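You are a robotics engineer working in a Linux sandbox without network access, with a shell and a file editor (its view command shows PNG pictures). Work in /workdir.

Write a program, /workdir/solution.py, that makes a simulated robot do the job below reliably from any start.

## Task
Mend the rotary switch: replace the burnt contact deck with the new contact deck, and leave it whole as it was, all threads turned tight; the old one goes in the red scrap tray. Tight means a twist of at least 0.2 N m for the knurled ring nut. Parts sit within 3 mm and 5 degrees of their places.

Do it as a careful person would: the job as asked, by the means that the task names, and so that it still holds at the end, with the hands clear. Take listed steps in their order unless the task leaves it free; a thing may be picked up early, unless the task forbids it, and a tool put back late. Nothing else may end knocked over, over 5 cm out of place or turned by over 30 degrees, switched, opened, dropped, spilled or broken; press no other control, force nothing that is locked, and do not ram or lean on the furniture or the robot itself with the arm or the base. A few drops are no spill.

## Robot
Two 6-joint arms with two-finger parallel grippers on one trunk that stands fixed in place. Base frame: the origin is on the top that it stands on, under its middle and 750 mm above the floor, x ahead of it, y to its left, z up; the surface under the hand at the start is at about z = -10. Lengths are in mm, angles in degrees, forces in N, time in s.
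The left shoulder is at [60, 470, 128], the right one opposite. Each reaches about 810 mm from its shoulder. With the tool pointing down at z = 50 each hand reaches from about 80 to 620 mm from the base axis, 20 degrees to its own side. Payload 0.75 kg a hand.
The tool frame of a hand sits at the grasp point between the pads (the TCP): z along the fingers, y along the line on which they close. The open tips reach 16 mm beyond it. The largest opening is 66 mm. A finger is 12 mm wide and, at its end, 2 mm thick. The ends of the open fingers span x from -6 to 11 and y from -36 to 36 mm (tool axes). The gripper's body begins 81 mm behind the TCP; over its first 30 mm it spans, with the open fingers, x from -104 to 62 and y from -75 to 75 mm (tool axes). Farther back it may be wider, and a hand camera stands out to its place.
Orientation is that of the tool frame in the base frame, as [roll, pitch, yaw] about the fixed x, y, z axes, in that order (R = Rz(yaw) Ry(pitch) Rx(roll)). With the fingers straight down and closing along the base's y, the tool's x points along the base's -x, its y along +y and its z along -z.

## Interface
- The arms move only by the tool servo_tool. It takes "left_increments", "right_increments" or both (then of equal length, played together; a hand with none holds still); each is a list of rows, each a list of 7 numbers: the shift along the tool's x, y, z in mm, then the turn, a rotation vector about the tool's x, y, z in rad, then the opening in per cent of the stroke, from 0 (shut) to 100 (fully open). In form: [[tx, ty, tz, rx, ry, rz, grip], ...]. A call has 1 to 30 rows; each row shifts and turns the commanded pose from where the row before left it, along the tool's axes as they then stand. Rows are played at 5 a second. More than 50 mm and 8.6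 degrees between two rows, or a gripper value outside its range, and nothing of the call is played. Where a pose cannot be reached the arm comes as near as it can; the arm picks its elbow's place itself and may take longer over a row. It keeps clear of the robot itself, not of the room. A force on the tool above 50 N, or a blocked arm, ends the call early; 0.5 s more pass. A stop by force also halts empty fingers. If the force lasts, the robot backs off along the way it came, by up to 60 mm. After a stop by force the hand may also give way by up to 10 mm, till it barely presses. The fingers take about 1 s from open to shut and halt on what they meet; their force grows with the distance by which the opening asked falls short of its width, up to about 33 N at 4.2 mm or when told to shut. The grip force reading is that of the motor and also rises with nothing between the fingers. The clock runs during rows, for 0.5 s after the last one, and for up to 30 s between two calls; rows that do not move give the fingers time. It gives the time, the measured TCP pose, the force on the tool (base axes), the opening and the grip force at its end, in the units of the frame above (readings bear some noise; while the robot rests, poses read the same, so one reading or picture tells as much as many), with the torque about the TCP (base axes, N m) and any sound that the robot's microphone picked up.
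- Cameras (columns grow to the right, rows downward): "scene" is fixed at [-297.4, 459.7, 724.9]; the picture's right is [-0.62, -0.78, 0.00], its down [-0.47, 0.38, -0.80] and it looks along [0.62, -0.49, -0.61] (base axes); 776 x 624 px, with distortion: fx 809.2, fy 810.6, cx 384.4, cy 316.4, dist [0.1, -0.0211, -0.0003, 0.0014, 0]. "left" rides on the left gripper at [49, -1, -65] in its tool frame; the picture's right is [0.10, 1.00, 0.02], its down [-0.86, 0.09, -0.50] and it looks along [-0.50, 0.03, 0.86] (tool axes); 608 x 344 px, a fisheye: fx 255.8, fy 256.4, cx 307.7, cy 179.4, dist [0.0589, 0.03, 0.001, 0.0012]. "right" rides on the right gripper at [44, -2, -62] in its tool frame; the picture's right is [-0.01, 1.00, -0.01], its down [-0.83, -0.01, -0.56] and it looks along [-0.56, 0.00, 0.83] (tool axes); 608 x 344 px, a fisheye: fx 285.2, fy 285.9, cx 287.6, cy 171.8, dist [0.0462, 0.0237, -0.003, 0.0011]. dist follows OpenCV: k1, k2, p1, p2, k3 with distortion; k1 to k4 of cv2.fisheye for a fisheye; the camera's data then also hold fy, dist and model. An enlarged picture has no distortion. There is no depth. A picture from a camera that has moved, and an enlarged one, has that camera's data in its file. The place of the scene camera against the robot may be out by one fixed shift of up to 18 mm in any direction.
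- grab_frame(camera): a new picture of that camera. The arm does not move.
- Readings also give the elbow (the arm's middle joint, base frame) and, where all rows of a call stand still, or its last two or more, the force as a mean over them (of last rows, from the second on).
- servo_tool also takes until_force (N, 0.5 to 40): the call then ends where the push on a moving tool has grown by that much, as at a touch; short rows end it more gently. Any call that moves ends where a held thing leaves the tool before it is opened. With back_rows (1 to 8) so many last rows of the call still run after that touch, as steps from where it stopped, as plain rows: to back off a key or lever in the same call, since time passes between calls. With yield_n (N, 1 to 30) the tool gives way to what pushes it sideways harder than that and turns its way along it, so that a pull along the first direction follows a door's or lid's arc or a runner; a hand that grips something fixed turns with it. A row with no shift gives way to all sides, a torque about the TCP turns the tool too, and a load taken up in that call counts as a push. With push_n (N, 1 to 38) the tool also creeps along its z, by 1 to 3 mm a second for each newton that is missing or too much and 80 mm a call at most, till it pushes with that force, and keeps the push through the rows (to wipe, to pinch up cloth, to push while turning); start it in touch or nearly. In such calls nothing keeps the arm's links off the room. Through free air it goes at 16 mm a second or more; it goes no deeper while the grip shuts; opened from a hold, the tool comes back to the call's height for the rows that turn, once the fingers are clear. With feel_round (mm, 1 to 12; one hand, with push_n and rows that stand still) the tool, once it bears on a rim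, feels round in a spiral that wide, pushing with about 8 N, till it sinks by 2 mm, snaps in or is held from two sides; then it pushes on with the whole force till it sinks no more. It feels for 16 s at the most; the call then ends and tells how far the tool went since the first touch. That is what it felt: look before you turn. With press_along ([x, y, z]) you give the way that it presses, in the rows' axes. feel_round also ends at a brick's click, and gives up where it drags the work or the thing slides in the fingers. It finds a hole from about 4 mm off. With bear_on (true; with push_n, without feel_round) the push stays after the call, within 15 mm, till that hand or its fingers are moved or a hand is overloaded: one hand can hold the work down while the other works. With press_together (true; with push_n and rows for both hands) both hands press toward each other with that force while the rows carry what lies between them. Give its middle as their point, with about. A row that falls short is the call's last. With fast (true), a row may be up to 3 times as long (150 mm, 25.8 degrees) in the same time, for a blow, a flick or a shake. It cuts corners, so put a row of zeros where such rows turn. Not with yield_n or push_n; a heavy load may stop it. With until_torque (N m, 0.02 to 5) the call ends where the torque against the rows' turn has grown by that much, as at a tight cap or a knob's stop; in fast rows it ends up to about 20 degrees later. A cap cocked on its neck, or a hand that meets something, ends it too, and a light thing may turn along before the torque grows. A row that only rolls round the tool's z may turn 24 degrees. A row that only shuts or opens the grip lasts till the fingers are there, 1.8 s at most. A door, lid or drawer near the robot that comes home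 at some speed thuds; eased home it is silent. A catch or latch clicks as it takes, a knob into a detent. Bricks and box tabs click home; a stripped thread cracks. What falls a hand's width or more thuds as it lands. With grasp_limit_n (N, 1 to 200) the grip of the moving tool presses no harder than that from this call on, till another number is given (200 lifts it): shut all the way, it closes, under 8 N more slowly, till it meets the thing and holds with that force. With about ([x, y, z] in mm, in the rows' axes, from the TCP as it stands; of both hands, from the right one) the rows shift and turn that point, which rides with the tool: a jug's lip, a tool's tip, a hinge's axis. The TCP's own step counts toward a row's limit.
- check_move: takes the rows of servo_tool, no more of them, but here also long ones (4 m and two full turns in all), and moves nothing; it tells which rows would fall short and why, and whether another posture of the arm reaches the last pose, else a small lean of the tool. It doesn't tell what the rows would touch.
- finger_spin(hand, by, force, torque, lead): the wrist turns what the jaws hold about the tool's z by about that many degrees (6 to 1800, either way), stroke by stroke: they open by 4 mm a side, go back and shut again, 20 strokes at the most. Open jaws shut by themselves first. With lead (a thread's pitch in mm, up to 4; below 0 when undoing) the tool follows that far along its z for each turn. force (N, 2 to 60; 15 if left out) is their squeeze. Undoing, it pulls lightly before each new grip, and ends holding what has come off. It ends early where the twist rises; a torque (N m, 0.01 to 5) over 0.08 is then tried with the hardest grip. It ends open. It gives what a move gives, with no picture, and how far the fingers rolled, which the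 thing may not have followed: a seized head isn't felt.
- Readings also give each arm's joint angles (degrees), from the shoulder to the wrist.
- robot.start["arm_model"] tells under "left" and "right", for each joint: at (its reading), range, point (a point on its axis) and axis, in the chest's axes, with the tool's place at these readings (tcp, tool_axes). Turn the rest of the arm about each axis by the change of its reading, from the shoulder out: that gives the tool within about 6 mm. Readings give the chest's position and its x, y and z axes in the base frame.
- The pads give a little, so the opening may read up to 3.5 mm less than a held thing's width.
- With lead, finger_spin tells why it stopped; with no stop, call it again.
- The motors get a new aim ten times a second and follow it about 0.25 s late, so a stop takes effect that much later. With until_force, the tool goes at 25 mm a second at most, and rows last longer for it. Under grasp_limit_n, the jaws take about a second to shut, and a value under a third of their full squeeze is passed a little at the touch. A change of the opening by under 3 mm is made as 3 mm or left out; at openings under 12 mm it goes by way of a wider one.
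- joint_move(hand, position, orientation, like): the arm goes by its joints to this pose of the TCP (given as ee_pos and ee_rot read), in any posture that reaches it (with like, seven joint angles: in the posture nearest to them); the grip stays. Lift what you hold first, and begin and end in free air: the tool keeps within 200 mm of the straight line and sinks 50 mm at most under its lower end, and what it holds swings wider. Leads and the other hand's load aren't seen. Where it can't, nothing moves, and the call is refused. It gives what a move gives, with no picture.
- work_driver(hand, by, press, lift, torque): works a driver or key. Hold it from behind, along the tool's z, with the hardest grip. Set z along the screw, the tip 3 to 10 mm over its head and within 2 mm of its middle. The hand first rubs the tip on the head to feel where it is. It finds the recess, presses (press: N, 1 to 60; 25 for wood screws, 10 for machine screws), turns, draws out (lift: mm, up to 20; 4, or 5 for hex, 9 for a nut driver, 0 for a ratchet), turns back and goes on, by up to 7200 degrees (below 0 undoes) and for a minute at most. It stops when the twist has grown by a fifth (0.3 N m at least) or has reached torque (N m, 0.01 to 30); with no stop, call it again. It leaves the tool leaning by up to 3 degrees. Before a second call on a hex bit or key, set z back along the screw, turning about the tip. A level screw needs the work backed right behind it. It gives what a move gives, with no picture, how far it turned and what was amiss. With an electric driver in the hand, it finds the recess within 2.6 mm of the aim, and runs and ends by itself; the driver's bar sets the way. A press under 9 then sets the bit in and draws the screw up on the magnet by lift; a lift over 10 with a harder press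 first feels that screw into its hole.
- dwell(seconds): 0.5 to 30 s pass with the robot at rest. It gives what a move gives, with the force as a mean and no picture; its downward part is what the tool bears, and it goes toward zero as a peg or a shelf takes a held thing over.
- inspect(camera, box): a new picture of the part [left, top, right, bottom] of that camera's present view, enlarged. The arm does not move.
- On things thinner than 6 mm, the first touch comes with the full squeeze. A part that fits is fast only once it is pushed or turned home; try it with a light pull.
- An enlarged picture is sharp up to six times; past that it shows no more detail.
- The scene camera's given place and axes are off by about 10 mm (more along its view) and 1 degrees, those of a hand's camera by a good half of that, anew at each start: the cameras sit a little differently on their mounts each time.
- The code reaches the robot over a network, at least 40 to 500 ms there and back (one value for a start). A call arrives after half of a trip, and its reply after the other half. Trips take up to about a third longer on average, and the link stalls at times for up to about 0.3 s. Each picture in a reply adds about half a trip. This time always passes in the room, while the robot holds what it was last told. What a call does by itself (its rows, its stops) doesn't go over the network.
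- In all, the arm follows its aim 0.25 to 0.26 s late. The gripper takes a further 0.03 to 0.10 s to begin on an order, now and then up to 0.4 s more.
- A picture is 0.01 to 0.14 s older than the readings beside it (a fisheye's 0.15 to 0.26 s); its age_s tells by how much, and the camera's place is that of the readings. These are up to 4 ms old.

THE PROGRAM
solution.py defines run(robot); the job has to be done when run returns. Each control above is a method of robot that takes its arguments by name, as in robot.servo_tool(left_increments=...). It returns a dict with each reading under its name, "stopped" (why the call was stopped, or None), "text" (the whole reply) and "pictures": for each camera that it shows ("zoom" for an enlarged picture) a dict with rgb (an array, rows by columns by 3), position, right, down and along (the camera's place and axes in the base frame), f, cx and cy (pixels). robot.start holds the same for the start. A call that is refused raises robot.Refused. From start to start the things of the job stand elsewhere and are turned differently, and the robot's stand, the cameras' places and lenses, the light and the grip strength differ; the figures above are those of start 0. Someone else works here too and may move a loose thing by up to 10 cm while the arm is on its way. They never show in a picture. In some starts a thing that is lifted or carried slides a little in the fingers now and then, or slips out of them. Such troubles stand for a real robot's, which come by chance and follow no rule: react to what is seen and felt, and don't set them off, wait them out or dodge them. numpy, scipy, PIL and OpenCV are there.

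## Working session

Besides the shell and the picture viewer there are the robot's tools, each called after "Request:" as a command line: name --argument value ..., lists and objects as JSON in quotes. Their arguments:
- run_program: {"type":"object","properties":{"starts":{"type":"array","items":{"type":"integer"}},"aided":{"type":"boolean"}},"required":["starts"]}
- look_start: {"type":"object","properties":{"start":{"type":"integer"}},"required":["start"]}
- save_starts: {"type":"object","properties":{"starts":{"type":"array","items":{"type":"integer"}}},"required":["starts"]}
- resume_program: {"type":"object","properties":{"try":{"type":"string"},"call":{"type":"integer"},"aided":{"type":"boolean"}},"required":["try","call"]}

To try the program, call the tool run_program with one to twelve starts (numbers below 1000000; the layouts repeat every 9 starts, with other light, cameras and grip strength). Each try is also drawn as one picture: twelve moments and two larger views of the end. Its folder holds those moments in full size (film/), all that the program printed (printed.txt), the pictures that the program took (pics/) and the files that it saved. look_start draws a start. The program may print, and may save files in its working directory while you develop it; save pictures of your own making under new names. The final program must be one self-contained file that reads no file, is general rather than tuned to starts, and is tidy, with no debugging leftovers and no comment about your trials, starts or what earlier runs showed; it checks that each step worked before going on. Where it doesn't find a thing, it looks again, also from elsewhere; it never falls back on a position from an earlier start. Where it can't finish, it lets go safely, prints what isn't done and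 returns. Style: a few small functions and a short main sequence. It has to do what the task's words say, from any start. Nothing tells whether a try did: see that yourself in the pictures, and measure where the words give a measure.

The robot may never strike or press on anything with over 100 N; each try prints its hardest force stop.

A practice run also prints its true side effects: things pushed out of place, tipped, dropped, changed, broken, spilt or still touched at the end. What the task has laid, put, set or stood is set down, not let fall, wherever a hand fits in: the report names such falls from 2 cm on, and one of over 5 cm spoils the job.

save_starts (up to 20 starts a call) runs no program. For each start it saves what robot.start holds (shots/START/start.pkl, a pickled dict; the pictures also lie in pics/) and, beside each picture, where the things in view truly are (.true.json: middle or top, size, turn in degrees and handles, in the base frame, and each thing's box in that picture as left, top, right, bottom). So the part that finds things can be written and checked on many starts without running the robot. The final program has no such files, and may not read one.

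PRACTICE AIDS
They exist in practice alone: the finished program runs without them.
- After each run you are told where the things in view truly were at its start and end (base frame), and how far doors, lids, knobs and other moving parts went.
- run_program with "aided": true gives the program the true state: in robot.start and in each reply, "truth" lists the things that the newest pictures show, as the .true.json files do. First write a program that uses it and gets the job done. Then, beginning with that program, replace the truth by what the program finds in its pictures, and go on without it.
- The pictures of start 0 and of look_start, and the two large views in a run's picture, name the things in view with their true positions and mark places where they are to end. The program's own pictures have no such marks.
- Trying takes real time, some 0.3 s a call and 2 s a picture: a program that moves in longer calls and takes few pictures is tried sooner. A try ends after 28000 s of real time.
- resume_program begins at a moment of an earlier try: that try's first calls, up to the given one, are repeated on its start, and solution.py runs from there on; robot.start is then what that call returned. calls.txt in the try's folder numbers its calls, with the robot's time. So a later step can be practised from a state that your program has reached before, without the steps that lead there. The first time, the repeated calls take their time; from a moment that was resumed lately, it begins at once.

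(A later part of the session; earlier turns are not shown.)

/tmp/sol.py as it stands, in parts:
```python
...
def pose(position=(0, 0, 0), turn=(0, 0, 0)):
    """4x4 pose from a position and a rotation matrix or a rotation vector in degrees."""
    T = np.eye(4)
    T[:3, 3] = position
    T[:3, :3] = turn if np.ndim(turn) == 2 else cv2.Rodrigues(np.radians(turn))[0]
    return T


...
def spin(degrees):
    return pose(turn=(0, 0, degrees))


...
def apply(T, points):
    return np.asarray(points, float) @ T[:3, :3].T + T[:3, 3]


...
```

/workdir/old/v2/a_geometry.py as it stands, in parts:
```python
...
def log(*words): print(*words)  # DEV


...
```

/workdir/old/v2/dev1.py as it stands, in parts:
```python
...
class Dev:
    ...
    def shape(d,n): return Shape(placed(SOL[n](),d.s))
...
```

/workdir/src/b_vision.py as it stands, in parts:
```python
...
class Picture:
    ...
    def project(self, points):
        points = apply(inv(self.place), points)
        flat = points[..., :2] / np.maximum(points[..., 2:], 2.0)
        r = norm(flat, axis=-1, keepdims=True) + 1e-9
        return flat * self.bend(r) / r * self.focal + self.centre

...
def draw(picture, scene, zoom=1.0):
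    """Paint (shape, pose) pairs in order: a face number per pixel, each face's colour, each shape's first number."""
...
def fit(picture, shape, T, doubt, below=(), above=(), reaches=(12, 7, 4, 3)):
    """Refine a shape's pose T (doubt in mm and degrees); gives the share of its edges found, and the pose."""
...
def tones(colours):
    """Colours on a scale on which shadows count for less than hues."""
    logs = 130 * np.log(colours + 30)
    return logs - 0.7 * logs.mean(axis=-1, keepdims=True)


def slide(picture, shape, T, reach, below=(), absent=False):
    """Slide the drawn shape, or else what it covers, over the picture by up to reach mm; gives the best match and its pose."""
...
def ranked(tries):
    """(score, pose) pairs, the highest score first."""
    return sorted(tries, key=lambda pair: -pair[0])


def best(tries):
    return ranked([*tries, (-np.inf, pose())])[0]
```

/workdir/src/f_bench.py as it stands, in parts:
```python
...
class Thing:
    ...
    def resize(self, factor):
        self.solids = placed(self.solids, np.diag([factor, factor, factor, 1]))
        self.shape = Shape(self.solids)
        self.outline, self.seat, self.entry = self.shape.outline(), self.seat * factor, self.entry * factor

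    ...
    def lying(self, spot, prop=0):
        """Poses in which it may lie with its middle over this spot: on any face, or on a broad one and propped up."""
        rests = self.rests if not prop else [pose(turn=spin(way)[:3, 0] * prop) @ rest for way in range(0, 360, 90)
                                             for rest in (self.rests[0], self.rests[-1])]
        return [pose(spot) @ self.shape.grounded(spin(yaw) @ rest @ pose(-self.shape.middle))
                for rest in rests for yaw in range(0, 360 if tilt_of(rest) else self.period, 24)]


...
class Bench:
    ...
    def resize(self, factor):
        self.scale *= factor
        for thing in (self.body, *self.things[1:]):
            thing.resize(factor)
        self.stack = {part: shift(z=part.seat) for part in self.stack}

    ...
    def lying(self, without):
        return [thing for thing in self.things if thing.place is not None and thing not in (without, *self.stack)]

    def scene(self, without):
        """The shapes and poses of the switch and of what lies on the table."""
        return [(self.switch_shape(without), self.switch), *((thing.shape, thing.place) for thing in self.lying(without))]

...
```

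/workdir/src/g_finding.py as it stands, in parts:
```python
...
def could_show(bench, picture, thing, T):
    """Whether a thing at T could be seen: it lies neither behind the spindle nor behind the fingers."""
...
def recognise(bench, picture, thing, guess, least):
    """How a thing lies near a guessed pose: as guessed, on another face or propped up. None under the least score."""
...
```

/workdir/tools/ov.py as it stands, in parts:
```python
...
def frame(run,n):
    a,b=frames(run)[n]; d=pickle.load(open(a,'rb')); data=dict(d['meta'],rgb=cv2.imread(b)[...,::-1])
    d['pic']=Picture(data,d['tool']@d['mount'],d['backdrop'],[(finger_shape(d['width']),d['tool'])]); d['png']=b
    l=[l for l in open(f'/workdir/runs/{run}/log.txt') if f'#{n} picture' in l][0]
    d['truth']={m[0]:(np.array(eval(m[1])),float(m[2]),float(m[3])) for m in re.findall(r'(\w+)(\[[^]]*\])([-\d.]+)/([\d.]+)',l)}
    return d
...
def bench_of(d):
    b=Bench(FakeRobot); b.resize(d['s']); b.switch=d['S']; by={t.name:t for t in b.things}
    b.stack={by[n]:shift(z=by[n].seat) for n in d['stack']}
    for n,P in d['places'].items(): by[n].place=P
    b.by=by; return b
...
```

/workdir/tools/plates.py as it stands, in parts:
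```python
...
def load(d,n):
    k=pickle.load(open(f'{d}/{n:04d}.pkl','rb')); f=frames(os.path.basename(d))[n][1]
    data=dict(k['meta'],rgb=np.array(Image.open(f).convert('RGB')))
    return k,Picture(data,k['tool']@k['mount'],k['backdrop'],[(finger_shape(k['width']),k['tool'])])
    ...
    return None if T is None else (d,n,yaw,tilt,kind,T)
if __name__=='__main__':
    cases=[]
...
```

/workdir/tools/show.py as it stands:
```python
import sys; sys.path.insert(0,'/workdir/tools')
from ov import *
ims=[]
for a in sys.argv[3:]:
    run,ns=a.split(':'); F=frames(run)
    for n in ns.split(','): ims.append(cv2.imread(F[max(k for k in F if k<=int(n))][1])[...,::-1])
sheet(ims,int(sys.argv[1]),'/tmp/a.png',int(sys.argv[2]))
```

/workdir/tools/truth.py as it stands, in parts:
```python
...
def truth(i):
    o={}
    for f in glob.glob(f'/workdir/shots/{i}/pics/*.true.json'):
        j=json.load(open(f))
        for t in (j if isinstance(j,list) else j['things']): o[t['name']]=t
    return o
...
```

Request:
run_program --starts '[220,221,222,223,224,225,226,227,228,229,230,231]' --aided true

```text
start 220: the program ran to its end; ended at 967 s after 745 calls; force stops 0; side effects: none; picture: runs/064_start220/film.png
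truly, at the start (base frame, mm): new contact deck middle [176.0, -25.0, 2.0], turned -53.0 degrees; scale plate middle [240.0, 93.0, 66.0], turned -76.0 degrees; knurled ring nut middle [240.0, 93.0, 77.0], turned 163.0 degrees; pointer knob middle [240.0, 94.0, 97.0], turned -76.0 degrees; burnt contact deck middle [240.0, 93.0, 54.0], turned -76.0 degrees; red scrap tray top [369.0, -160.0, -2.0], turned -91.0 degrees; red scrap tray middle [369.0, -160.0, 5.0], turned -91.0 degrees; switch leaflet middle [440.0, 226.0, 132.0], turned -71.0 degrees
truly, at the end (base frame, mm): new contact deck middle [240.0, 94.0, 54.0], turned -77.0 degrees; scale plate middle [240.0, 94.0, 66.0], turned -76.0 degrees; knurled ring nut middle [240.0, 93.0, 76.0], turned 127.0 degrees; pointer knob middle [240.0, 94.0, 97.0], turned -77.0 degrees; burnt contact deck middle [366.0, -169.0, 6.0], turned 178.0 degrees; red scrap tray top [369.0, -160.0, -2.0], turned -91.0 degrees; switch leaflet middle [440.0, 226.0, 132.0], turned -71.0 degrees; red scrap tray middle [369.0, -160.0, 5.0], turned -91.0 degrees
Setback in trying to take off the scale plate: the scale plate has slipped from the fingers.
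The ring nut took a twist of 0.42 N m.
The switch is mended.

start 221: the program ran to its end; ended at 1199 s after 831 calls; force stops 0; side effects: wr burnt was dropped, not set down; picture: runs/064_start221/film.png
truly, at the start (base frame, mm): new contact deck middle [133.0, -4.0, 2.0], turned -87.0 degrees; scale plate middle [298.0, 71.0, 64.0], turned -86.0 degrees; knurled ring nut middle [298.0, 71.0, 75.0], turned -127.0 degrees; pointer knob middle [298.0, 71.0, 94.0], turned -86.0 degrees; burnt contact deck middle [298.0, 71.0, 52.0], turned -86.0 degrees; red scrap tray top [392.0, -260.0, -2.0], turned -68.0 degrees; switch leaflet middle [498.0, 184.0, 132.0], turned -69.0 degrees; red scrap tray middle [392.0, -260.0, 5.0], turned -68.0 degrees
truly, at the end (base frame, mm): new contact deck middle [298.0, 70.0, 52.0], turned -87.0 degrees; scale plate middle [298.0, 71.0, 64.0], turned -86.0 degrees; knurled ring nut middle [298.0, 71.0, 74.0], turned -36.0 degrees; pointer knob middle [298.0, 71.0, 94.0], turned -87.0 degrees; burnt contact deck middle [403.0, -283.0, 6.0], turned -70.0 degrees; red scrap tray top [376.0, -312.0, -2.0], turned 20.0 degrees; red scrap tray middle [376.0, -312.0, 5.0], turned 20.0 degrees; switch leaflet middle [498.0, 184.0, 132.0], turned -69.0 degrees
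Setback in trying to take off the knob: the knob has slipped from the fingers.
Setback in trying to scrap the burnt deck: the burnt deck has slipped from the fingers.
Setback in trying to scrap the burnt deck: the burnt deck has slipped from the fingers.
Setback in trying to scrap the burnt deck: the burnt deck calls for another grasp.
Setback in trying to scrap the burnt deck: the fingers missed the burnt deck.
Setback in trying to put on the new deck: the new deck has slipped from the fingers.
The ring nut took a twist of 0.47 N m.
The switch is mended.

start 222: the program ran to its end; ended at 1536 s after 1144 calls; force stops 0; side effects: wr burnt was dropped, not set down; picture: runs/064_start222/film.png
truly, at the start (base frame, mm): new contact deck middle [200.0, -138.0, 4.0], turned -80.0 degrees; scale plate middle [310.0, 11.0, 64.0], turned -101.0 degrees; knurled ring nut middle [310.0, 11.0, 73.0], turned 38.0 degrees; pointer knob middle [311.0, 11.0, 93.0], turned -101.0 degrees; burnt contact deck middle [310.0, 11.0, 52.0], turned -101.0 degrees; red scrap tray top [435.0, -273.0, 0.0], turned -128.0 degrees; switch leaflet middle [477.0, 76.0, 134.0], turned -100.0 degrees; red scrap tray middle [435.0, -273.0, 8.0], turned -128.0 degrees
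truly, at the end (base frame, mm): new contact deck middle [311.0, 11.0, 52.0], turned -101.0 degrees; scale plate middle [311.0, 11.0, 64.0], turned -101.0 degrees; knurled ring nut middle [310.0, 11.0, 73.0], turned -167.0 degrees; pointer knob middle [311.0, 11.0, 93.0], turned -102.0 degrees; burnt contact deck middle [436.0, -276.0, 8.0], turned 142.0 degrees; red scrap tray top [435.0, -273.0, 0.0], turned -128.0 degrees; red scrap tray middle [435.0, -273.0, 8.0], turned -128.0 degrees; switch leaflet middle [477.0, 76.0, 134.0], turned -99.0 degrees
Setback in trying to take off the ring nut: stopped in row 8 (left hand): the held thing left the tool; the commanded pose is now the measured one.
Setback in trying to take off the scale plate: the scale plate has slipped from the fingers.
Setback in trying to take off the scale plate: the scale plate calls for another grasp.
Setback in trying to scrap the burnt deck: the burnt deck has slipped from the fingers.
Setback in trying to scrap the burnt deck: the burnt deck has slipped from the fingers.
Setback in trying to put on the new deck: the new deck has slipped from the fingers.
Setback in trying to put on the scale plate: the scale plate doesn't come to lie right.
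The ring nut took a twist of 0.46 N m.
The switch is mended.

start 223: the program ran to its end; ended at 1015 s after 711 calls; force stops 0; side effects: none; picture: runs/064_start223/film.png
truly, at the start (base frame, mm): new contact deck middle [119.0, -58.0, 4.0], turned -100.0 degrees; scale plate middle [326.0, 17.0, 65.0], turned -100.0 degrees; knurled ring nut middle [326.0, 17.0, 76.0], turned 168.0 degrees; pointer knob middle [327.0, 17.0, 94.0], turned -100.0 degrees; burnt contact deck middle [326.0, 17.0, 53.0], turned -100.0 degrees; red scrap tray top [364.0, -237.0, 0.0], turned -105.0 degrees; switch leaflet middle [506.0, 65.0, 134.0], turned -98.0 degrees; red scrap tray middle [364.0, -237.0, 8.0], turned -105.0 degrees
truly, at the end (base frame, mm): new contact deck middle [326.0, 17.0, 53.0], turned -100.0 degrees; scale plate middle [326.0, 17.0, 65.0], turned -100.0 degrees; knurled ring nut middle [326.0, 17.0, 74.0], turned -104.0 degrees; pointer knob middle [327.0, 17.0, 94.0], turned -100.0 degrees; burnt contact deck middle [361.0, -240.0, 8.0], turned 164.0 degrees; red scrap tray top [364.0, -237.0, 0.0], turned -105.0 degrees; red scrap tray middle [364.0, -237.0, 8.0], turned -105.0 degrees; switch leaflet middle [506.0, 65.0, 134.0], turned -98.0 degrees
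Setback in trying to put on the new deck: the new deck has slipped from the fingers.
The ring nut took a twist of 0.52 N m.
The switch is mended.

start 224: the program ran to its end; ended at 1206 s after 850 calls; force stops 0; side effects: none; picture: runs/064_start224/film.png
truly, at the start (base frame, mm): new contact deck middle [248.0, -45.0, 1.0], turned -114.0 degrees; scale plate middle [292.0, 84.0, 61.0], turned -87.0 degrees; knurled ring nut middle [292.0, 84.0, 72.0], turned -58.0 degrees; pointer knob middle [293.0, 84.0, 90.0], turned -87.0 degrees; burnt contact deck middle [292.0, 84.0, 49.0], turned -87.0 degrees; red scrap tray top [411.0, -163.0, -3.0], turned -88.0 degrees; switch leaflet middle [485.0, 187.0, 122.0], turned -78.0 degrees; red scrap tray middle [411.0, -163.0, 5.0], turned -88.0 degrees
truly, at the end (base frame, mm): new contact deck middle [292.0, 83.0, 49.0], turned -87.0 degrees; scale plate middle [292.0, 83.0, 61.0], turned -87.0 degrees; knurled ring nut middle [292.0, 84.0, 70.0], turned -6.0 degrees; pointer knob middle [293.0, 84.0, 90.0], turned -87.0 degrees; burnt contact deck middle [411.0, -156.0, 5.0], turned -177.0 degrees; red scrap tray top [411.0, -163.0, -3.0], turned -88.0 degrees; red scrap tray middle [411.0, -163.0, 5.0], turned -88.0 degrees; switch leaflet middle [485.0, 187.0, 122.0], turned -78.0 degrees
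Setback in trying to scrap the burnt deck: the burnt deck has slipped from the fingers.
Setback in trying to put on the new deck: the new deck has slipped from the fingers.
Setback in trying to screw on the ring nut: the ring nut has slipped from the fingers.
The ring nut took a twist of 0.43 N m.
Setback in trying to put on the knob: the knob has slipped from the fingers.
The switch is mended.

start 225: the program ran to its end; ended at 1398 s after 833 calls; force stops 0; side effects: none; picture: runs/064_start225/film.png
truly, at the start (base frame, mm): new contact deck middle [193.0, -26.0, -2.0], turned -24.0 degrees; scale plate middle [300.0, 106.0, 60.0], turned -82.0 degrees; knurled ring nut middle [300.0, 106.0, 71.0], turned -3.0 degrees; pointer knob middle [301.0, 106.0, 90.0], turned -82.0 degrees; burnt contact deck middle [300.0, 106.0, 48.0], turned -82.0 degrees; red scrap tray top [287.0, -186.0, -6.0], turned -86.0 degrees; switch leaflet middle [494.0, 223.0, 114.0], turned -85.0 degrees; red scrap tray middle [287.0, -186.0, 1.0], turned -86.0 degrees
truly, at the end (base frame, mm): new contact deck middle [300.0, 106.0, 48.0], turned -82.0 degrees; scale plate middle [300.0, 106.0, 60.0], turned -82.0 degrees; knurled ring nut middle [300.0, 106.0, 69.0], turned -70.0 degrees; pointer knob middle [301.0, 106.0, 90.0], turned -82.0 degrees; burnt contact deck middle [286.0, -187.0, 2.0], turned -177.0 degrees; red scrap tray top [287.0, -186.0, -6.0], turned -86.0 degrees; red scrap tray middle [287.0, -186.0, 1.0], turned -86.0 degrees; switch leaflet middle [494.0, 223.0, 114.0], turned -85.0 degrees
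Setback in trying to take off the ring nut: the ring nut has slipped from the fingers.
Setback in trying to put on the scale plate: the scale plate has slipped from the fingers.
Setback in trying to screw on the ring nut: the ring nut has slipped from the fingers.
The ring nut took a twist of 0.36 N m.
The switch is mended.

start 226: the program ran to its end; ended at 1017 s after 815 calls; force stops 0; side effects: none; picture: runs/064_start226/film.png
truly, at the start (base frame, mm): new contact deck middle [185.0, -53.0, 2.0], turned -48.0 degrees; scale plate middle [296.0, 90.0, 61.0], turned -84.0 degrees; knurled ring nut middle [296.0, 90.0, 72.0], turned -5.0 degrees; pointer knob middle [297.0, 90.0, 90.0], turned -84.0 degrees; burnt contact deck middle [296.0, 90.0, 50.0], turned -84.0 degrees; red scrap tray top [277.0, -198.0, -2.0], turned -100.0 degrees; red scrap tray middle [277.0, -198.0, 6.0], turned -100.0 degrees; switch leaflet middle [552.0, 61.0, 122.0], turned -89.0 degrees
truly, at the end (base frame, mm): new contact deck middle [295.0, 90.0, 50.0], turned -84.0 degrees; scale plate middle [295.0, 90.0, 61.0], turned -84.0 degrees; knurled ring nut middle [296.0, 90.0, 71.0], turned -42.0 degrees; pointer knob middle [297.0, 90.0, 90.0], turned -84.0 degrees; burnt contact deck middle [277.0, -196.0, 5.0], turned 170.0 degrees; red scrap tray top [277.0, -198.0, -2.0], turned -100.0 degrees; red scrap tray middle [277.0, -198.0, 6.0], turned -100.0 degrees; switch leaflet middle [552.0, 61.0, 122.0], turned -89.0 degrees
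Setback in trying to take off the knob: the knob has slipped from the fingers.
Setback in trying to take off the knob: the knob has slipped from the fingers.
Setback in trying to take off the ring nut: the ring nut has slipped from the fingers.
Setback in trying to take off the ring nut: the ring nut has slipped from the fingers.
The ring nut took a twist of 0.46 N m.
The switch is mended.

start 227: the program ran to its end; ended at 1428 s after 1063 calls; force stops 0; side effects: none; picture: runs/064_start227/film.png
truly, at the start (base frame, mm): new contact deck middle [242.0, -172.0, -1.0], turned -74.0 degrees; scale plate middle [307.0, -19.0, 60.0], turned -104.0 degrees; knurled ring nut middle [307.0, -19.0, 70.0], turned -162.0 degrees; pointer knob middle [308.0, -19.0, 89.0], turned -104.0 degrees; burnt contact deck middle [307.0, -19.0, 48.0], turned -104.0 degrees; red scrap tray top [246.0, -361.0, -5.0], turned -79.0 degrees; switch leaflet middle [533.0, 47.0, 132.0], turned -95.0 degrees; red scrap tray middle [246.0, -361.0, 2.0], turned -79.0 degrees
truly, at the end (base frame, mm): new contact deck middle [307.0, -19.0, 48.0], turned -104.0 degrees; scale plate middle [308.0, -19.0, 60.0], turned -104.0 degrees; knurled ring nut middle [307.0, -19.0, 69.0], turned 53.0 degrees; pointer knob middle [308.0, -19.0, 89.0], turned -104.0 degrees; burnt contact deck middle [243.0, -359.0, 3.0], turned 12.0 degrees; red scrap tray top [246.0, -361.0, -5.0], turned -79.0 degrees; red scrap tray middle [246.0, -361.0, 2.0], turned -79.0 degrees; switch leaflet middle [533.0, 47.0, 132.0], turned -95.0 degrees
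Setback in trying to scrap the burnt deck: the burnt deck has slipped from the fingers.
Setback in trying to scrap the burnt deck: the burnt deck has slipped from the fingers.
Setback in trying to scrap the burnt deck: the burnt deck calls for another grasp.
Setback in trying to scrap the burnt deck: the burnt deck calls for another grasp.
Setback in trying to scrap the burnt deck: the burnt deck has slipped from the fingers.
Setback in trying to scrap the burnt deck: the burnt deck has slipped from the fingers.
The ring nut took a twist of 0.49 N m.
The switch is mended.

start 228: the program ran to its end; ended at 1818 s after 1019 calls; force stops 0; side effects: none; picture: runs/064_start228/film.png
truly, at the start (base frame, mm): new contact deck middle [114.0, -14.0, 5.0], turned -70.0 degrees; scale plate middle [305.0, 25.0, 65.0], turned -102.0 degrees; knurled ring nut middle [305.0, 25.0, 75.0], turned 155.0 degrees; pointer knob middle [306.0, 25.0, 94.0], turned -102.0 degrees; burnt contact deck middle [305.0, 25.0, 54.0], turned -102.0 degrees; red scrap tray top [335.0, -136.0, 2.0], turned -99.0 degrees; red scrap tray middle [335.0, -136.0, 10.0], turned -99.0 degrees; switch leaflet middle [592.0, 64.0, 121.0], turned -100.0 degrees
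truly, at the end (base frame, mm): new contact deck middle [305.0, 25.0, 54.0], turned -102.0 degrees; scale plate middle [305.0, 24.0, 65.0], turned -103.0 degrees; knurled ring nut middle [206.0, 143.0, 3.0], turned 112.0 degrees; pointer knob middle [280.0, 175.0, 10.0], turned -135.0 degrees; burnt contact deck middle [334.0, -135.0, 9.0], turned 165.0 degrees; red scrap tray top [335.0, -136.0, 2.0], turned -99.0 degrees; red scrap tray middle [335.0, -136.0, 10.0], turned -99.0 degrees; switch leaflet middle [592.0, 64.0, 121.0], turned -100.0 degrees
Setback in trying to take off the ring nut: the ring nut has slipped from the fingers.
Setback in trying to put on the new deck: the new deck has slipped from the fingers.
Setback in trying to screw on the ring nut: the ring nut has slipped from the fingers.
Setback in trying to screw on the ring nut: the ring nut calls for another grasp.
Setback in trying to screw on the ring nut: the ring nut is not where it was.
Setback in trying to screw on the ring nut: the ring nut calls for another grasp.
Setback in trying to screw on the ring nut: the hand doesn't get over the ring nut.
Setback in trying to screw on the ring nut: the ring nut is not where it was.
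Setback in trying to screw on the ring nut: the ring nut is not where it was.
Setback in trying to screw on the ring nut: the ring nut is not where it was.
Setback in trying to screw on the ring nut: the ring nut is not where it was.
Setback in trying to screw on the ring nut: the ring nut is not where it was.
Stopped: every try to screw on the ring nut has failed. Still to do: screw on the ring nut, put on the knob.

start 229: the program ran to its end; ended at 1720 s after 966 calls; force stops 0; side effects: none; picture: runs/064_start229/film.png
truly, at the start (base frame, mm): new contact deck middle [176.0, -25.0, 2.0], turned -53.0 degrees; scale plate middle [240.0, 93.0, 66.0], turned -76.0 degrees; knurled ring nut middle [240.0, 93.0, 77.0], turned 163.0 degrees; pointer knob middle [240.0, 94.0, 97.0], turned -76.0 degrees; burnt contact deck middle [240.0, 93.0, 54.0], turned -76.0 degrees; red scrap tray top [369.0, -160.0, -2.0], turned -91.0 degrees; switch leaflet middle [440.0, 226.0, 132.0], turned -71.0 degrees; red scrap tray middle [369.0, -160.0, 5.0], turned -91.0 degrees
truly, at the end (base frame, mm): new contact deck middle [239.0, 93.0, 54.0], turned -76.0 degrees; scale plate middle [239.0, 93.0, 66.0], turned -76.0 degrees; knurled ring nut middle [162.0, 187.0, 8.0], turned 102.0 degrees; pointer knob middle [239.0, 238.0, 8.0], turned -135.0 degrees; burnt contact deck middle [367.0, -169.0, 6.0], turned 177.0 degrees; red scrap tray top [369.0, -160.0, -2.0], turned -91.0 degrees; switch leaflet middle [440.0, 226.0, 132.0], turned -71.0 degrees; red scrap tray middle [369.0, -160.0, 5.0], turned -91.0 degrees
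Setback in trying to take off the ring nut: the ring nut has slipped from the fingers.
Setback in trying to scrap the burnt deck: stopped in row 5 (left hand): the held thing left the tool; the commanded pose is now the measured one.
Setback in trying to put on the scale plate: the scale plate has slipped from the fingers.
Setback in trying to put on the scale plate: the scale plate has slipped from the fingers.
Setback in trying to screw on the ring nut: the ring nut calls for another grasp.
Setback in trying to screw on the ring nut: the ring nut calls for another grasp.
Setback in trying to screw on the ring nut: the ring nut is not where it was.
Setback in trying to screw on the ring nut: the ring nut calls for another grasp.
Setback in trying to screw on the ring nut: the ring nut calls for another grasp.
Setback in trying to screw on the ring nut: the ring nut calls for another grasp.
Setback in trying to screw on the ring nut: the ring nut is not where it was.
Setback in trying to screw on the ring nut: the ring nut calls for another grasp.
Setback in trying to screw on the ring nut: the ring nut is not where it was.
Setback in trying to screw on the ring nut: the ring nut is not where it was.
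Stopped: every try to screw on the ring nut has failed. Still to do: screw on the ring nut, put on the knob.

start 230: the program ran to its end; ended at 945 s after 720 calls; force stops 0; side effects: none; picture: runs/064_start230/film.png
truly, at the start (base frame, mm): new contact deck middle [133.0, -4.0, 2.0], turned -87.0 degrees; scale plate middle [298.0, 71.0, 64.0], turned -86.0 degrees; knurled ring nut middle [298.0, 71.0, 75.0], turned -127.0 degrees; pointer knob middle [298.0, 71.0, 94.0], turned -86.0 degrees; burnt contact deck middle [298.0, 71.0, 52.0], turned -86.0 degrees; red scrap tray top [392.0, -260.0, -2.0], turned -68.0 degrees; switch leaflet middle [498.0, 184.0, 132.0], turned -69.0 degrees; red scrap tray middle [392.0, -260.0, 5.0], turned -68.0 degrees
truly, at the end (base frame, mm): new contact deck middle [297.0, 71.0, 52.0], turned -86.0 degrees; scale plate middle [298.0, 71.0, 64.0], turned -86.0 degrees; knurled ring nut middle [298.0, 71.0, 74.0], turned -73.0 degrees; pointer knob middle [298.0, 71.0, 94.0], turned -86.0 degrees; burnt contact deck middle [381.0, -257.0, 6.0], turned -160.0 degrees; red scrap tray top [392.0, -260.0, -2.0], turned -68.0 degrees; red scrap tray middle [392.0, -260.0, 5.0], turned -68.0 degrees; switch leaflet middle [498.0, 184.0, 132.0], turned -69.0 degrees
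Setback in trying to take off the knob: the knob has slipped from the fingers.
Setback in trying to put on the scale plate: the scale plate has slipped from the fingers.
Setback in trying to screw on the ring nut: the ring nut has slipped from the fingers.
The ring nut took a twist of 0.41 N m.
The switch is mended.

start 231: the program ran to its end; ended at 1929 s after 1206 calls; force stops 0; side effects: none; picture: runs/064_start231/film.png
truly, at the start (base frame, mm): new contact deck middle [200.0, -138.0, 4.0], turned -80.0 degrees; scale plate middle [310.0, 11.0, 64.0], turned -101.0 degrees; knurled ring nut middle [310.0, 11.0, 73.0], turned 38.0 degrees; pointer knob middle [311.0, 11.0, 93.0], turned -101.0 degrees; burnt contact deck middle [310.0, 11.0, 52.0], turned -101.0 degrees; red scrap tray top [435.0, -273.0, 0.0], turned -128.0 degrees; switch leaflet middle [477.0, 76.0, 134.0], turned -100.0 degrees; red scrap tray middle [435.0, -273.0, 8.0], turned -128.0 degrees
truly, at the end (base frame, mm): new contact deck middle [310.0, 11.0, 52.0], turned -102.0 degrees; scale plate middle [310.0, 11.0, 64.0], turned -101.0 degrees; knurled ring nut middle [310.0, 11.0, 73.0], turned -157.0 degrees; pointer knob middle [311.0, 11.0, 93.0], turned -101.0 degrees; burnt contact deck middle [438.0, -271.0, 8.0], turned -38.0 degrees; red scrap tray top [435.0, -273.0, 0.0], turned -128.0 degrees; red scrap tray middle [435.0, -273.0, 8.0], turned -128.0 degrees; switch leaflet middle [477.0, 76.0, 134.0], turned -99.0 degrees
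Setback in trying to take off the scale plate: the scale plate has slipped from the fingers.
Setback in trying to scrap the burnt deck: the burnt deck has slipped from the fingers.
Setback in trying to scrap the burnt deck: the burnt deck calls for another grasp.
Setback in trying to scrap the burnt deck: the burnt deck calls for another grasp.
Setback in trying to scrap the burnt deck: the burnt deck calls for another grasp.
Setback in trying to scrap the burnt deck: the burnt deck calls for another grasp.
Setback in trying to scrap the burnt deck: the burnt deck is not where it was.
Setback in trying to put on the new deck: the new deck is not where it was.
Setback in trying to put on the scale plate: the scale plate has slipped from the fingers.
Setback in trying to put on the scale plate: the scale plate has slipped from the fingers.
The ring nut took a twist of 0.40 N m.
The switch is mended.
```

```bash
cd /workdir; cat tools/flow.sh; awk '/STEP screw_on/{f=1} f' runs/064_start229/log.txt | grep -av "^      #[0-9]* [lr] \|glide\|creep\|strangers" | sed 's/deck\[.*nut\[/nut[/; s/ knob\[.*//' | cut -c1-150 | head -75
```

```text
#!/bin/bash
# short flow of a run from call a to b
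awk -v a=${2:-0} -v b=${3:-99999} '/^      #/{n=substr($1,2)+0} n>=a&&n<=b&&/^(pick|STEP|put_down|SETB|LOST|lead|DEV|  (gripped|seen|spindle|print|held|touched|try|down))/{print n, $0}' /workdir/runs/$1/log.txt | grep -vE "${4:-NOTHING}" | sed -E 's/ +/ /g; s/\[ /[/g; s/([0-9]\.[0-9])[0-9]( |\])/\1\2/2g' | cut -c1-140
STEP screw_on ring nut
pick left ring nut -90.0 135.0 8.65 [  72.26  262.73   11.9  -178.96  -18.74   -0.81]
      #743 picture nut[77.0, 258.0, -1.0]21.0/180
  seen ring nut 0.85 [ 0.79  4.79  3.87 -0.07  0.47  0.41]
      #748 picture nut[77.0, 258.0, -1.0]21.0/180
  seen ring nut 0.84 [  -1.2     0.28    0.62   -0.94    0.44 -179.1 ]
  gripped 28.1 28.2 [-1.62 -0.33  1.28  0.27 -0.41  0.1 ]
      #762 picture nut[79.0, 258.0, 19.0]21.0/180
  held ring nut 0.87 moved [0.11 0.13 1.01 0.01 0.06 0.  ] in tool [ 5.44  0.14 12.03] w 28.1
put_down left ring nut [162.6  198.55  14.24  61.5   80.23  80.22] 90.01
      #767 picture nut[173.0, 191.0, 35.0]106.0/87
  held ring nut 0.72 moved [-0.26 -2.78  0.9  -0.12 -0.   -0.  ] in tool [ 6.78 -0.12 14.63] w 26.8
  touched at [-1.87 -6.34 -5.52 -1.44 -1.7  -0.13]
  release 18.6 28.2
pick left ring nut -90.0 62.0 3.3 [157.75 195.31   7.9   61.41  77.85  79.71]
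      #792 picture nut[162.0, 187.0, 8.0]102.0/90
  seen ring nut 0.67 [-11.67  -1.02  -2.64   0.32  -0.41   0.11]
  seen more (0,) 0.68 [157.9  183.34   6.84] 88.88
  seen more (20, 45) 0.53 [157.9  183.34   6.84] 88.88
      #797 picture nut[162.0, 187.0, 8.0]102.0/90
  seen ring nut 0.66 [-0.09 -1.98  0.05  0.06  0.29  0.06]
  seen more (0,) 0.67 [158.01 183.27   4.86] 88.95
  seen more (20, 45) 0.44 [158.01 183.27   4.86] 88.95
SETBACK the ring nut calls for another grasp
STEP screw_on ring nut
pick left ring nut -90.0 90.0 7.53 [158.01 183.27   4.86  61.87  78.02  79.54]
      #809 picture nut[162.0, 187.0, 8.0]102.0/90
  seen ring nut 0.6 [  4.35   0.28   0.94   1.66  -0.85 -89.94]
  seen more (0,) 0.53 [157.92 187.72   5.17] 89.46
  seen more (20, 45) 0.64 [165.58 190.54  -2.74] 67.94
      #813 picture nut[162.0, 187.0, 8.0]102.0/90
  seen ring nut 0.43 [ 3.63 -3.5   7.53  0.15  0.45 -0.19]
  seen more (0,) 0.55 [227.38 155.06  -1.19] 91.02
  seen more (20, 45) 0.64 [279.94 296.37  -4.32] 21.38
SETBACK the ring nut calls for another grasp
STEP screw_on ring nut
pick left ring nut 120.0 45.0 2.53 [279.94 296.37  -4.32   2.97  24.78 107.79]
      #825 picture nut[162.0, 187.0, 8.0]102.0/90
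  seen ring nut 0.17 [ -1.39 -13.36   3.16   0.33  -1.08  92.64]
  seen more (0,) 0.46 [298.1  345.     5.55] 92.4
  seen more (20, 45) 0.41 [298.1  345.     5.55] 92.4
SETBACK the ring nut is not where it was
STEP screw_on ring nut
lead ring nut [279.94 296.37  -0.  ] left 1.66
      #837 picture nut[162.0, 187.0, 8.0]102.0/90
lead ring nut [236.9  240.43  -3.38] left 0.22
      #842 picture nut[162.0, 187.0, 8.0]102.0/90
  seen knob 0.87 [ 2.04  3.98 -0.1  -0.36  0.27  0.38]
  seen ring nut -0.75 [ 1.56 -3.8  -0.08  0.02 -0.    0.  ]
  seen more (0,) 0.67 [250.25 230.39  10.94] 90.47
  seen more (20, 45) 0.54 [250.25 230.39  10.94] 90.47
pick left ring nut 180.0 62.0 17.46 [250.25 230.39  10.94 -19.61  88.92  19.42]
      #847 picture nut[162.0, 187.0, 8.0]102.0/90
  seen knob 0.82 [-2.53  1.1   1.39  0.05  0.84 -0.39]
  seen more (0,) 0.81 [240.84 237.22  -2.02] 1.75
  seen ring nut 0.47 [  -0.9    -0.89   17.18    0.12   -2.8  -179.97]
  seen more (0,) 0.48 [266.21 236.81  11.7 ] 90.4
  seen more (20, 45) 0.53 [259.92 228.35  17.81] 136.75
SETBACK the ring nut calls for another grasp
STEP screw_on ring nut
pick left ring nut 180.0 118.0 20.82 [259.92 228.35  17.81 -26.89 134.39   8.61]
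      #857 picture nut[162.0, 187.0, 8.0]102.0/90
  seen knob 0.82 [ 0.75 -0.54 -0.96 -0.1   0.49 -0.13]
  seen more (0,) 0.82 [239.96 237.08  -3.01] 2.21
  seen ring nut 0.41 [-0.37 -0.07  0.33 -1.75  0.04  4.08]
  seen more (0,) 0.47 [270.23 242.4   13.93] 89.58
  seen more (20, 45) 0.54 [259.13 227.83  18.64] 129.66
      #862 picture nut[162.0, 187.0, 8.0]102.0/90
  seen knob 0.79 [ 0.45 -1.74 -0.95 -0.61  0.57 -0.13]
  seen more (0,) 0.79 [238.43 238.    -3.99] 2.78
  seen ring nut 0.48 [-0.07  0.71  1.29 -0.21 -0.18 -0.35]
  seen more (0,) 0.48 [259.83 228.85  17.84] 129.48
  seen more (20, 45) 0.58 [266.24 225.6   15.05] 118.54
      #867 picture nut[162.0, 187.0, 8.0]102.0/90
  seen knob 0.79 [ 0.14 -0.54 -1.19 -0.4   0.92 -0.54]
```

```bash
cd /workdir; awk '/STEP screw_on/{f=1} f' runs/064_start228/log.txt | grep -av "^      #[0-9]* [lr] \|glide\|creep\|strangers" | sed 's/deck\[.*nut\[/nut[/; s/ knob\[.*//' | cut -c1-150 | head -60; python tools/show.py 4 420 064_start229:792,797,809,813,842
```

```text
STEP screw_on ring nut
      #536 picture nut[203.0, 148.0, 3.0]115.0/0
  switch 0.87 [ 0.07  0.07 -0.42  0.03 -0.07 -0.02]
pick left ring nut 30.0 0.0 0.16 [192.08 138.22  -1.23   0.01   0.   -90.05]
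      #542 picture nut[203.0, 148.0, 3.0]115.0/0
  seen ring nut 0.78 [-0.19  2.36  1.21  0.31 -0.09 89.26]
  seen more (0,) 0.78 [194.44 138.42  -0.03] 0.29
      #545 picture nut[203.0, 148.0, 3.0]115.0/0
  seen ring nut 0.76 [ -0.34   0.15  -0.06   0.12   0.23 -89.98]
  seen more (0,) 0.76 [194.59 138.75  -0.09] 0.52
  gripped 26.6 27.13 [-0.02 -0.67  1.57  0.29 -0.05  0.06]
      #554 picture nut[204.0, 148.0, 24.0]115.0/0
  held ring nut 0.83 moved [ 0.38  0.36 -0.71  0.22 -0.15 -0.  ] in tool [ 1.47  0.12 18.27] w 26.6
DEV drop ring nut 0 7
SETBACK the ring nut has slipped from the fingers
STEP screw_on ring nut
LOST ring nut [298.22  17.11 155.99  20.87 178.64   0.  ]
      #566 picture nut[206.0, 143.0, 3.0]112.0/0
  switch 0.87 [ 0.    0.37  0.14  0.02  0.03 -0.04]
      #568 picture nut[206.0, 143.0, 3.0]112.0/0
  spindle ring nut 0.25 [ 0.16  0.28  9.69 -0.02  0.03  0.05]
  spindle ring nut 0.25 [ 0.16  0.28  9.69 -0.02  0.03  0.05]
lead ring nut [298.07  16.29   0.  ] left 0.33
      #574 picture nut[206.0, 143.0, 3.0]112.0/0
lead ring nut [ 284. -104.    0.] right 0.14
      #582 picture nut[206.0, 143.0, 3.0]112.0/0
  seen ring nut 0.33 [-7.01 -8.91  0.05 -0.    0.    0.  ]
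  seen more (0,) 0.69 [293.82 -91.69  13.78] 90.48
pick left ring nut -90.0 62.0 7.57 [293.82 -91.69  13.78 -74.78 -60.95  60.44]
      #590 picture nut[206.0, 143.0, 3.0]112.0/0
  seen ring nut 0.38 [-5.7  -0.5  28.97 -0.04 -0.94 -0.  ]
  seen more (0,) 0.53 [276.38 -81.45  13.44] 89.65
  seen more (20, 45) 0.54 [276.38 -81.45  13.44] 89.65
SETBACK the ring nut calls for another grasp
STEP screw_on ring nut
pick right ring nut 60.0 62.0 4.19 [276.38 -81.45  13.44 -89.63   2.67  -3.49]
      #604 picture nut[206.0, 143.0, 3.0]112.0/0
  seen ring nut 0.4 [ 7.53  0.26  1.19 -0.02  3.99  0.  ]
  seen more (0,) 0.48 [ 278.99 -118.35   14.12] 91.17
  seen more (20, 45) 0.41 [ 278.99 -118.35   14.12] 91.17
SETBACK the ring nut is not where it was
STEP screw_on ring nut
lead ring nut [276.38 -81.45   0.  ] right 0.09
      #616 picture nut[206.0, 143.0, 3.0]112.0/0
lead ring nut [287.34 -30.5    6.  ] right 0.08
      #621 picture nut[206.0, 143.0, 3.0]112.0/0
  seen ring nut -0.67 [ -3.04  12.79   0.07  -0.04  -0.01 -89.96]
  seen more (0,) -0.22 [285.68 -28.13  19.57] 90.09
  seen more (20, 45) 0.55 [293.19 -37.2   14.44] 64.98
lead ring nut [ 332.22 -150.28    4.87] right 0.29
      #626 picture nut[206.0, 143.0, 3.0]112.0/0
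  seen burnt deck 0.81 [-1.3  -0.59 -2.11  0.01  0.38 -0.22]
  seen more (0,) 0.8 [ 333.62 -150.05    2.76] 0.23
  seen ring nut -0.27 [ 0.38 -0.12  0.05  0.01 -0.01  0.06]
  seen more (0,) 0.28 [ 344.18 -134.6    18.45] 90.36
  seen more (20, 45) 0.48 [ 338.34 -168.8     9.96] 47.39
lead ring nut [ 331.96 -152.06    5.72] right 0.29
      #630 picture nut[206.0, 143.0, 3.0]112.0/0
  seen burnt deck 0.81 [ 0.15 -0.08 -0.1  -0.14  0.39  0.08]
  seen more (0,) 0.8 [ 333.5  -149.93    2.66] 0.63
```

View /tmp/a.png

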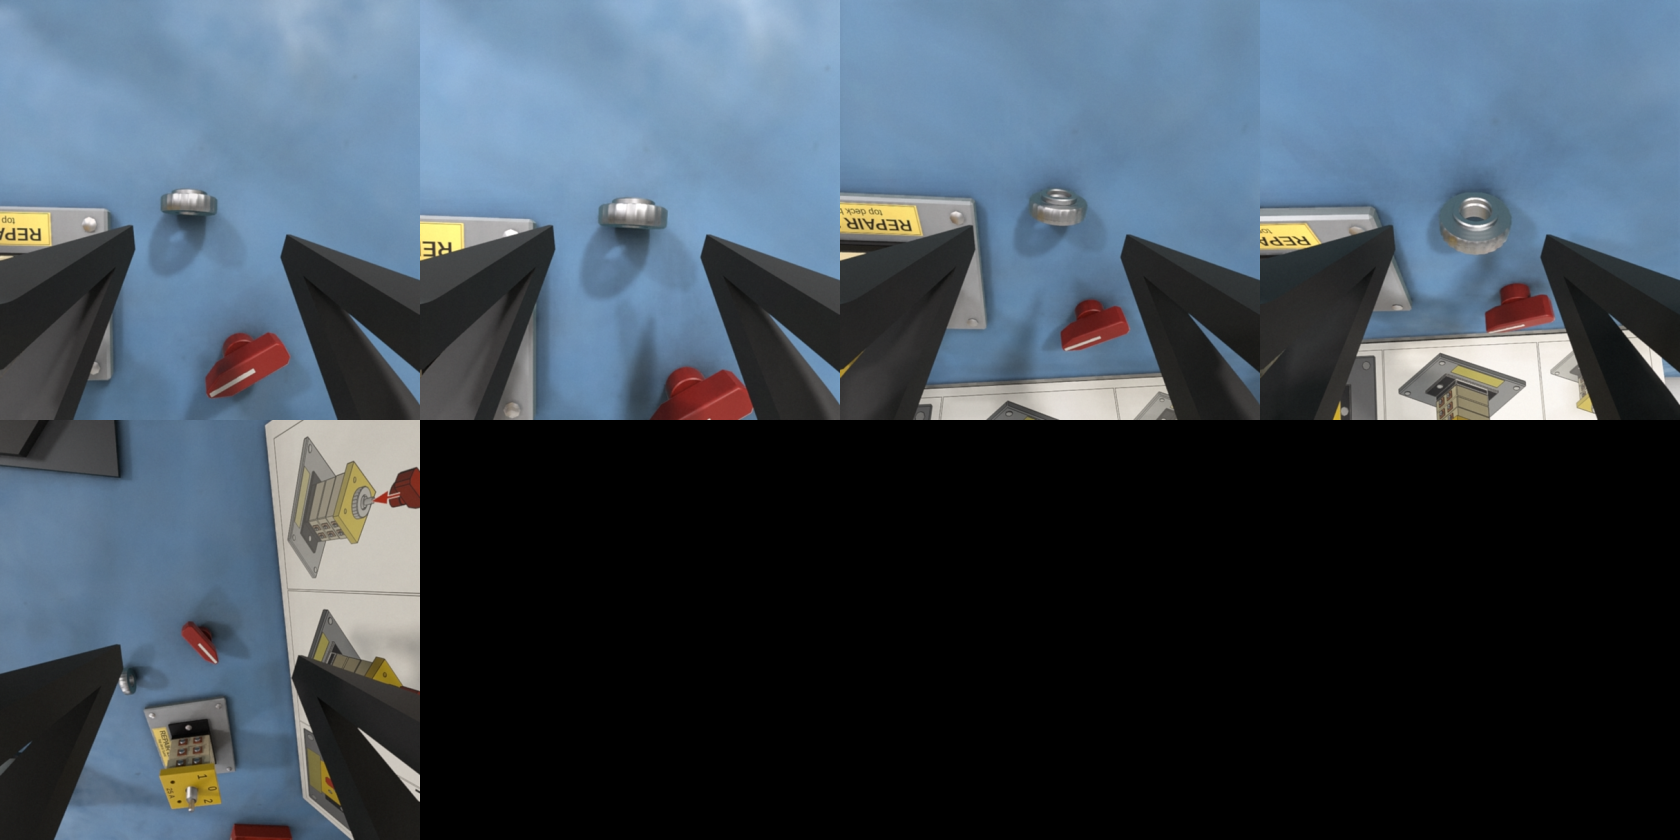

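```bash
cd /workdir; cat > tools/cases.py <<'E'
"""Collects the stored recognise() situations that are not the plain upright close look -> /tmp/cases.pkl"""
import sys; sys.path.insert(0,'/workdir/tools')
from ov import *
KEY={'ring nut':'nut','knob':'knob','scale plate':'plat','new deck':'deck','burnt deck':'burnt'}
cases=[]
for f in sorted(glob.glob('/workdir/runs/*/log.txt')):
    run=f.split('/')[-2]
    if int(run[:3])<38: continue
    n=None; lead=None; fresh=False; truth={}; done=set()
    for l in open(f,errors='replace'):
        if l.startswith('lead'):
            m=re.match(r'lead (.*?) \[(.*?)\]',l); lead=(m[1],np.array(m[2].split(),float))
        elif l.startswith(('pick','STEP','put_down')): lead=None
        elif ' picture' in l and l.startswith('      #'):
            n=int(l.split()[0][1:]); truth={m[0]:(np.array(eval(m[1])),float(m[2]),float(m[3])) for m in re.findall(r'(\w+)(\[[^]]*\])([-\d.]+)/([\d.]+)',l)}
        elif l.startswith('  seen') and 'more' not in l:
            m=re.match(r'  seen (\D+?) (-?[\d.]+|-inf) ',l); name=m[1]
            if name not in KEY or KEY[name] not in truth or (lead and lead[0]!=name): continue
            cases.append(dict(run=run,n=n,name=name,spot=lead and lead[1],truth=truth[KEY[name]],old=float(m[2])))
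pickle.dump(cases,open('/tmp/cases.pkl','wb'))
from collections import Counter
print(sorted(Counter((c['name'],'search' if c['spot'] is not None else 'look',int(round(c['truth'][2]/45)*45)) for c in cases).items()))
E
python tools/cases.py; sed -n '/^def slide/,/^def ranked/p' src/b_vision.py
```

```text
[(('burnt deck', 'look', 0), 305), (('burnt deck', 'look', 45), 2), (('burnt deck', 'look', 90), 8), (('burnt deck', 'look', 180), 6), (('burnt deck', 'search', 0), 86), (('burnt deck', 'search', 45), 1), (('burnt deck', 'search', 90), 38), (('burnt deck', 'search', 180), 5), (('knob', 'look', 0), 230), (('knob', 'look', 90), 7), (('knob', 'search', 0), 7), (('knob', 'search', 90), 10), (('new deck', 'look', 0), 313), (('new deck', 'look', 45), 11), (('new deck', 'look', 90), 20), (('new deck', 'look', 180), 10), (('new deck', 'search', 0), 35), (('new deck', 'search', 45), 62), (('new deck', 'search', 90), 8), (('new deck', 'search', 180), 3), (('ring nut', 'look', 0), 249), (('ring nut', 'look', 45), 4), (('ring nut', 'look', 90), 25), (('ring nut', 'look', 180), 18), (('ring nut', 'search', 0), 46), (('ring nut', 'search', 45), 5), (('ring nut', 'search', 90), 6), (('ring nut', 'search', 180), 14), (('scale plate', 'look', 0), 274), (('scale plate', 'look', 90), 9), (('scale plate', 'look', 180), 20), (('scale plate', 'search', 0), 29), (('scale plate', 'search', 90), 1), (('scale plate', 'search', 180), 4)]
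def slide(picture, shape, T, reach, below=(), absent=False):
    """Slide the drawn shape, or else what it covers, over the picture by up to reach mm; gives the best match and its pose."""
    middle, eye = apply(T, shape.middle), picture.place[:3, 3]
    span = np.ptp(picture.project(apply(T, shape.corners)), axis=0).max()
    zoom = 1 / np.clip(np.round(span / 60), 1, 6)
    numbers, palette, firsts = draw(picture, [*below, (shape, T)], zoom)
    first, end = firsts[len(below):len(below) + 2]
    mask = cv2.dilate(((numbers >= first) & (numbers < end)).astype(np.uint8), np.ones((7, 7))) & (numbers < end)
    x, y, w, h = cv2.boundingRect(mask)
    if absent:
        numbers, palette, _ = draw(picture, below, zoom)
    if mask.sum() < 60 or absent and np.mean(numbers[mask > 0] > 0) < 0.35:
        return -1.0, T
    pad = int(reach / norm(middle - eye) * picture.focal[0] * zoom * 1.2) + 1
    small = tones(cv2.resize(picture.soft, numbers.shape[::-1], interpolation=cv2.INTER_AREA)) - tones(palette[0])
    area = np.pad(small, ((pad, pad), (pad, pad), (0, 0)))[y:y + h + 2 * pad, x:x + w + 2 * pad]
    mask = mask[y:y + h, x:x + w].astype(np.float32)
    pattern = tones(cv2.GaussianBlur(palette[numbers[y:y + h, x:x + w]], (0, 0), 0.8))
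    pattern = (pattern - pattern[mask > 0].mean(axis=0)) * mask[..., None]

    def sums(image, kernel):
        return cv2.matchTemplate(np.ascontiguousarray(image), kernel, cv2.TM_CCORR)

    spread = sums((area ** 2).sum(axis=2), mask) - sum(sums(area[..., c], mask) ** 2 for c in range(3)) / mask.sum()
    match = sums(area, pattern) / np.sqrt((np.maximum(spread, 0) + 100 * mask.sum()) * (norm(pattern) ** 2 + 25 * mask.sum()))
    _, peak, _, where = cv2.minMaxLoc(match)
    ray = picture.ray(picture.project(middle) + (np.array(where) - pad) / zoom)
    return peak, pose(eye + ray * (middle - eye)[2] / min(ray[2], -0.1) - middle) @ T


def ranked(tries):
```

```bash
cd /workdir; cat > tools/feats.py <<'E'
import sys,os; os.environ['OMP_NUM_THREADS']=os.environ['OPENBLAS_NUM_THREADS']='1'; sys.path.insert(0,'/workdir/tools')
from ov import *
import d_search, devtools
cv2.setNumThreads(1)
from collections import Counter
cases=pickle.load(open('/tmp/cases.pkl','rb')); cnt=Counter(); sel=[]
for i,c in enumerate(cases):
    plain=c['spot'] is None and c['truth'][2]<10 and c['old']>0.65
    k=(c['run'],c['name'],c['spot'] is None); 
    if plain and i%23: continue
    cnt[k]+=1
    if cnt[k]<=(30 if c['name']=='ring nut' else 9): sel.append(c)
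def feats(pic,shape,T,below):
    span=np.ptp(pic.project(apply(T,shape.corners)),axis=0).max(); zoom=1/np.clip(np.round(span/60),1,6)
    num,pal,fi=draw(pic,[*below,(shape,T)],zoom); first,end=fi[len(below):len(below)+2]
    own=(num>=first)&(num<end); m=(cv2.dilate(own.astype(np.uint8),np.ones((7,7)))&(num<end))>0
    if m.sum()<60: return None
    img=tones(cv2.resize(pic.soft,num.shape[::-1],interpolation=cv2.INTER_AREA)); pat=tones(cv2.GaussianBlur(pal[num],(0,0),0.8))
    n0,p0,_=draw(pic,below,zoom); bg=tones(cv2.GaussianBlur(p0[n0],(0,0),0.8))
    return dict(img=img[m].astype(np.float16),pat=pat[m].astype(np.float16),bg=bg[m].astype(np.float16),own=own[m],cover=np.mean(n0[m]>0))
src=open('/workdir/src/b_vision.py').read(); import inspect as I, b_vision
exec(I.getsource(b_vision.slide).replace(' or absent and np.mean(numbers[mask > 0] > 0) < 0.35',''))
def one(c):
    try: d=frame(c['run'],c['n'])
    except Exception as e: return None
    b=bench_of(d); pic=d['pic']; th=b.by[c['name']]; shape=th.shape; below=b.scene(th)
    guess=pose(c['spot']) if c['spot'] is not None else th.place
    if guess is None: return None
    spot=np.r_[apply(guess,shape.middle)[:2],apply(guess,shape.corners)[:,2].min()]; out=[]
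    stages=[([pose(spot)@spin(y)@pose(-spot)@guess for y in range(0,th.period,30)],1),(th.lying(spot,0),3),(th.lying(spot,20)+th.lying(spot,45),23)]
    for st,(guesses,tilt) in enumerate(stages):
        def refine(T):
            axes=np.abs(T[:3,:3].T); doubt=np.r_[axes@(10,10,4),axes@(tilt,tilt,15)]
            share,T=best(fit(pic,shape,s,doubt,below) for s in (T,slide(pic,shape,T,8,below)[1]))
            match,without=slide(pic,shape,T,1,below)[0],slide(pic,shape,T,8,below,absent=True)[0]
            f=feats(pic,shape,T,below)
            if f and share+match>0.7: out.append(dict(f,st=st,T=T,share=share,match=match,without=without,mid=apply(T,shape.middle),show=could_show(b,pic,th,T),low=apply(T,shape.corners)[:,2].min()))
            return (share+match)/2-2*max(0,without-match+0.05)*(f is None or f['cover']>0.2),T
        slid=ranked(slide(pic,shape,T,40,below) for T in guesses)
        fits=ranked(refine(T) for T in guesses[:1]+[T for _,T in slid[:int(6+2*tilt)]])
        [refine(T@spin(y)) for _,T in fits[:int(1+tilt/3)] for y in (0,90,180,270)]
    return dict(c,cands=out,guess=spot,S=d['S'],alltruth=d['truth'])
if __name__=='__main__':
    from multiprocessing import Pool
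    print(len(sel),flush=True)
    with Pool(2) as p: res=[r for r in p.imap(one,sel,4) if r]
    pickle.dump(res,open('/tmp/feats.pkl','wb')); print('done',len(res))
E
free -g | head -2; df -h /tmp /workdir | tail -2; nohup python tools/feats.py > /tmp/feats.log 2>&1 &
sleep 45; cat /tmp/feats.log
```

```text
               total        used        free      shared  buff/cache   available
Mem:               3           0           3           0           0           3
/dev/vda        252G   13G   69G  16% /
/dev/vda        252G   13G   69G  16% /
497
```

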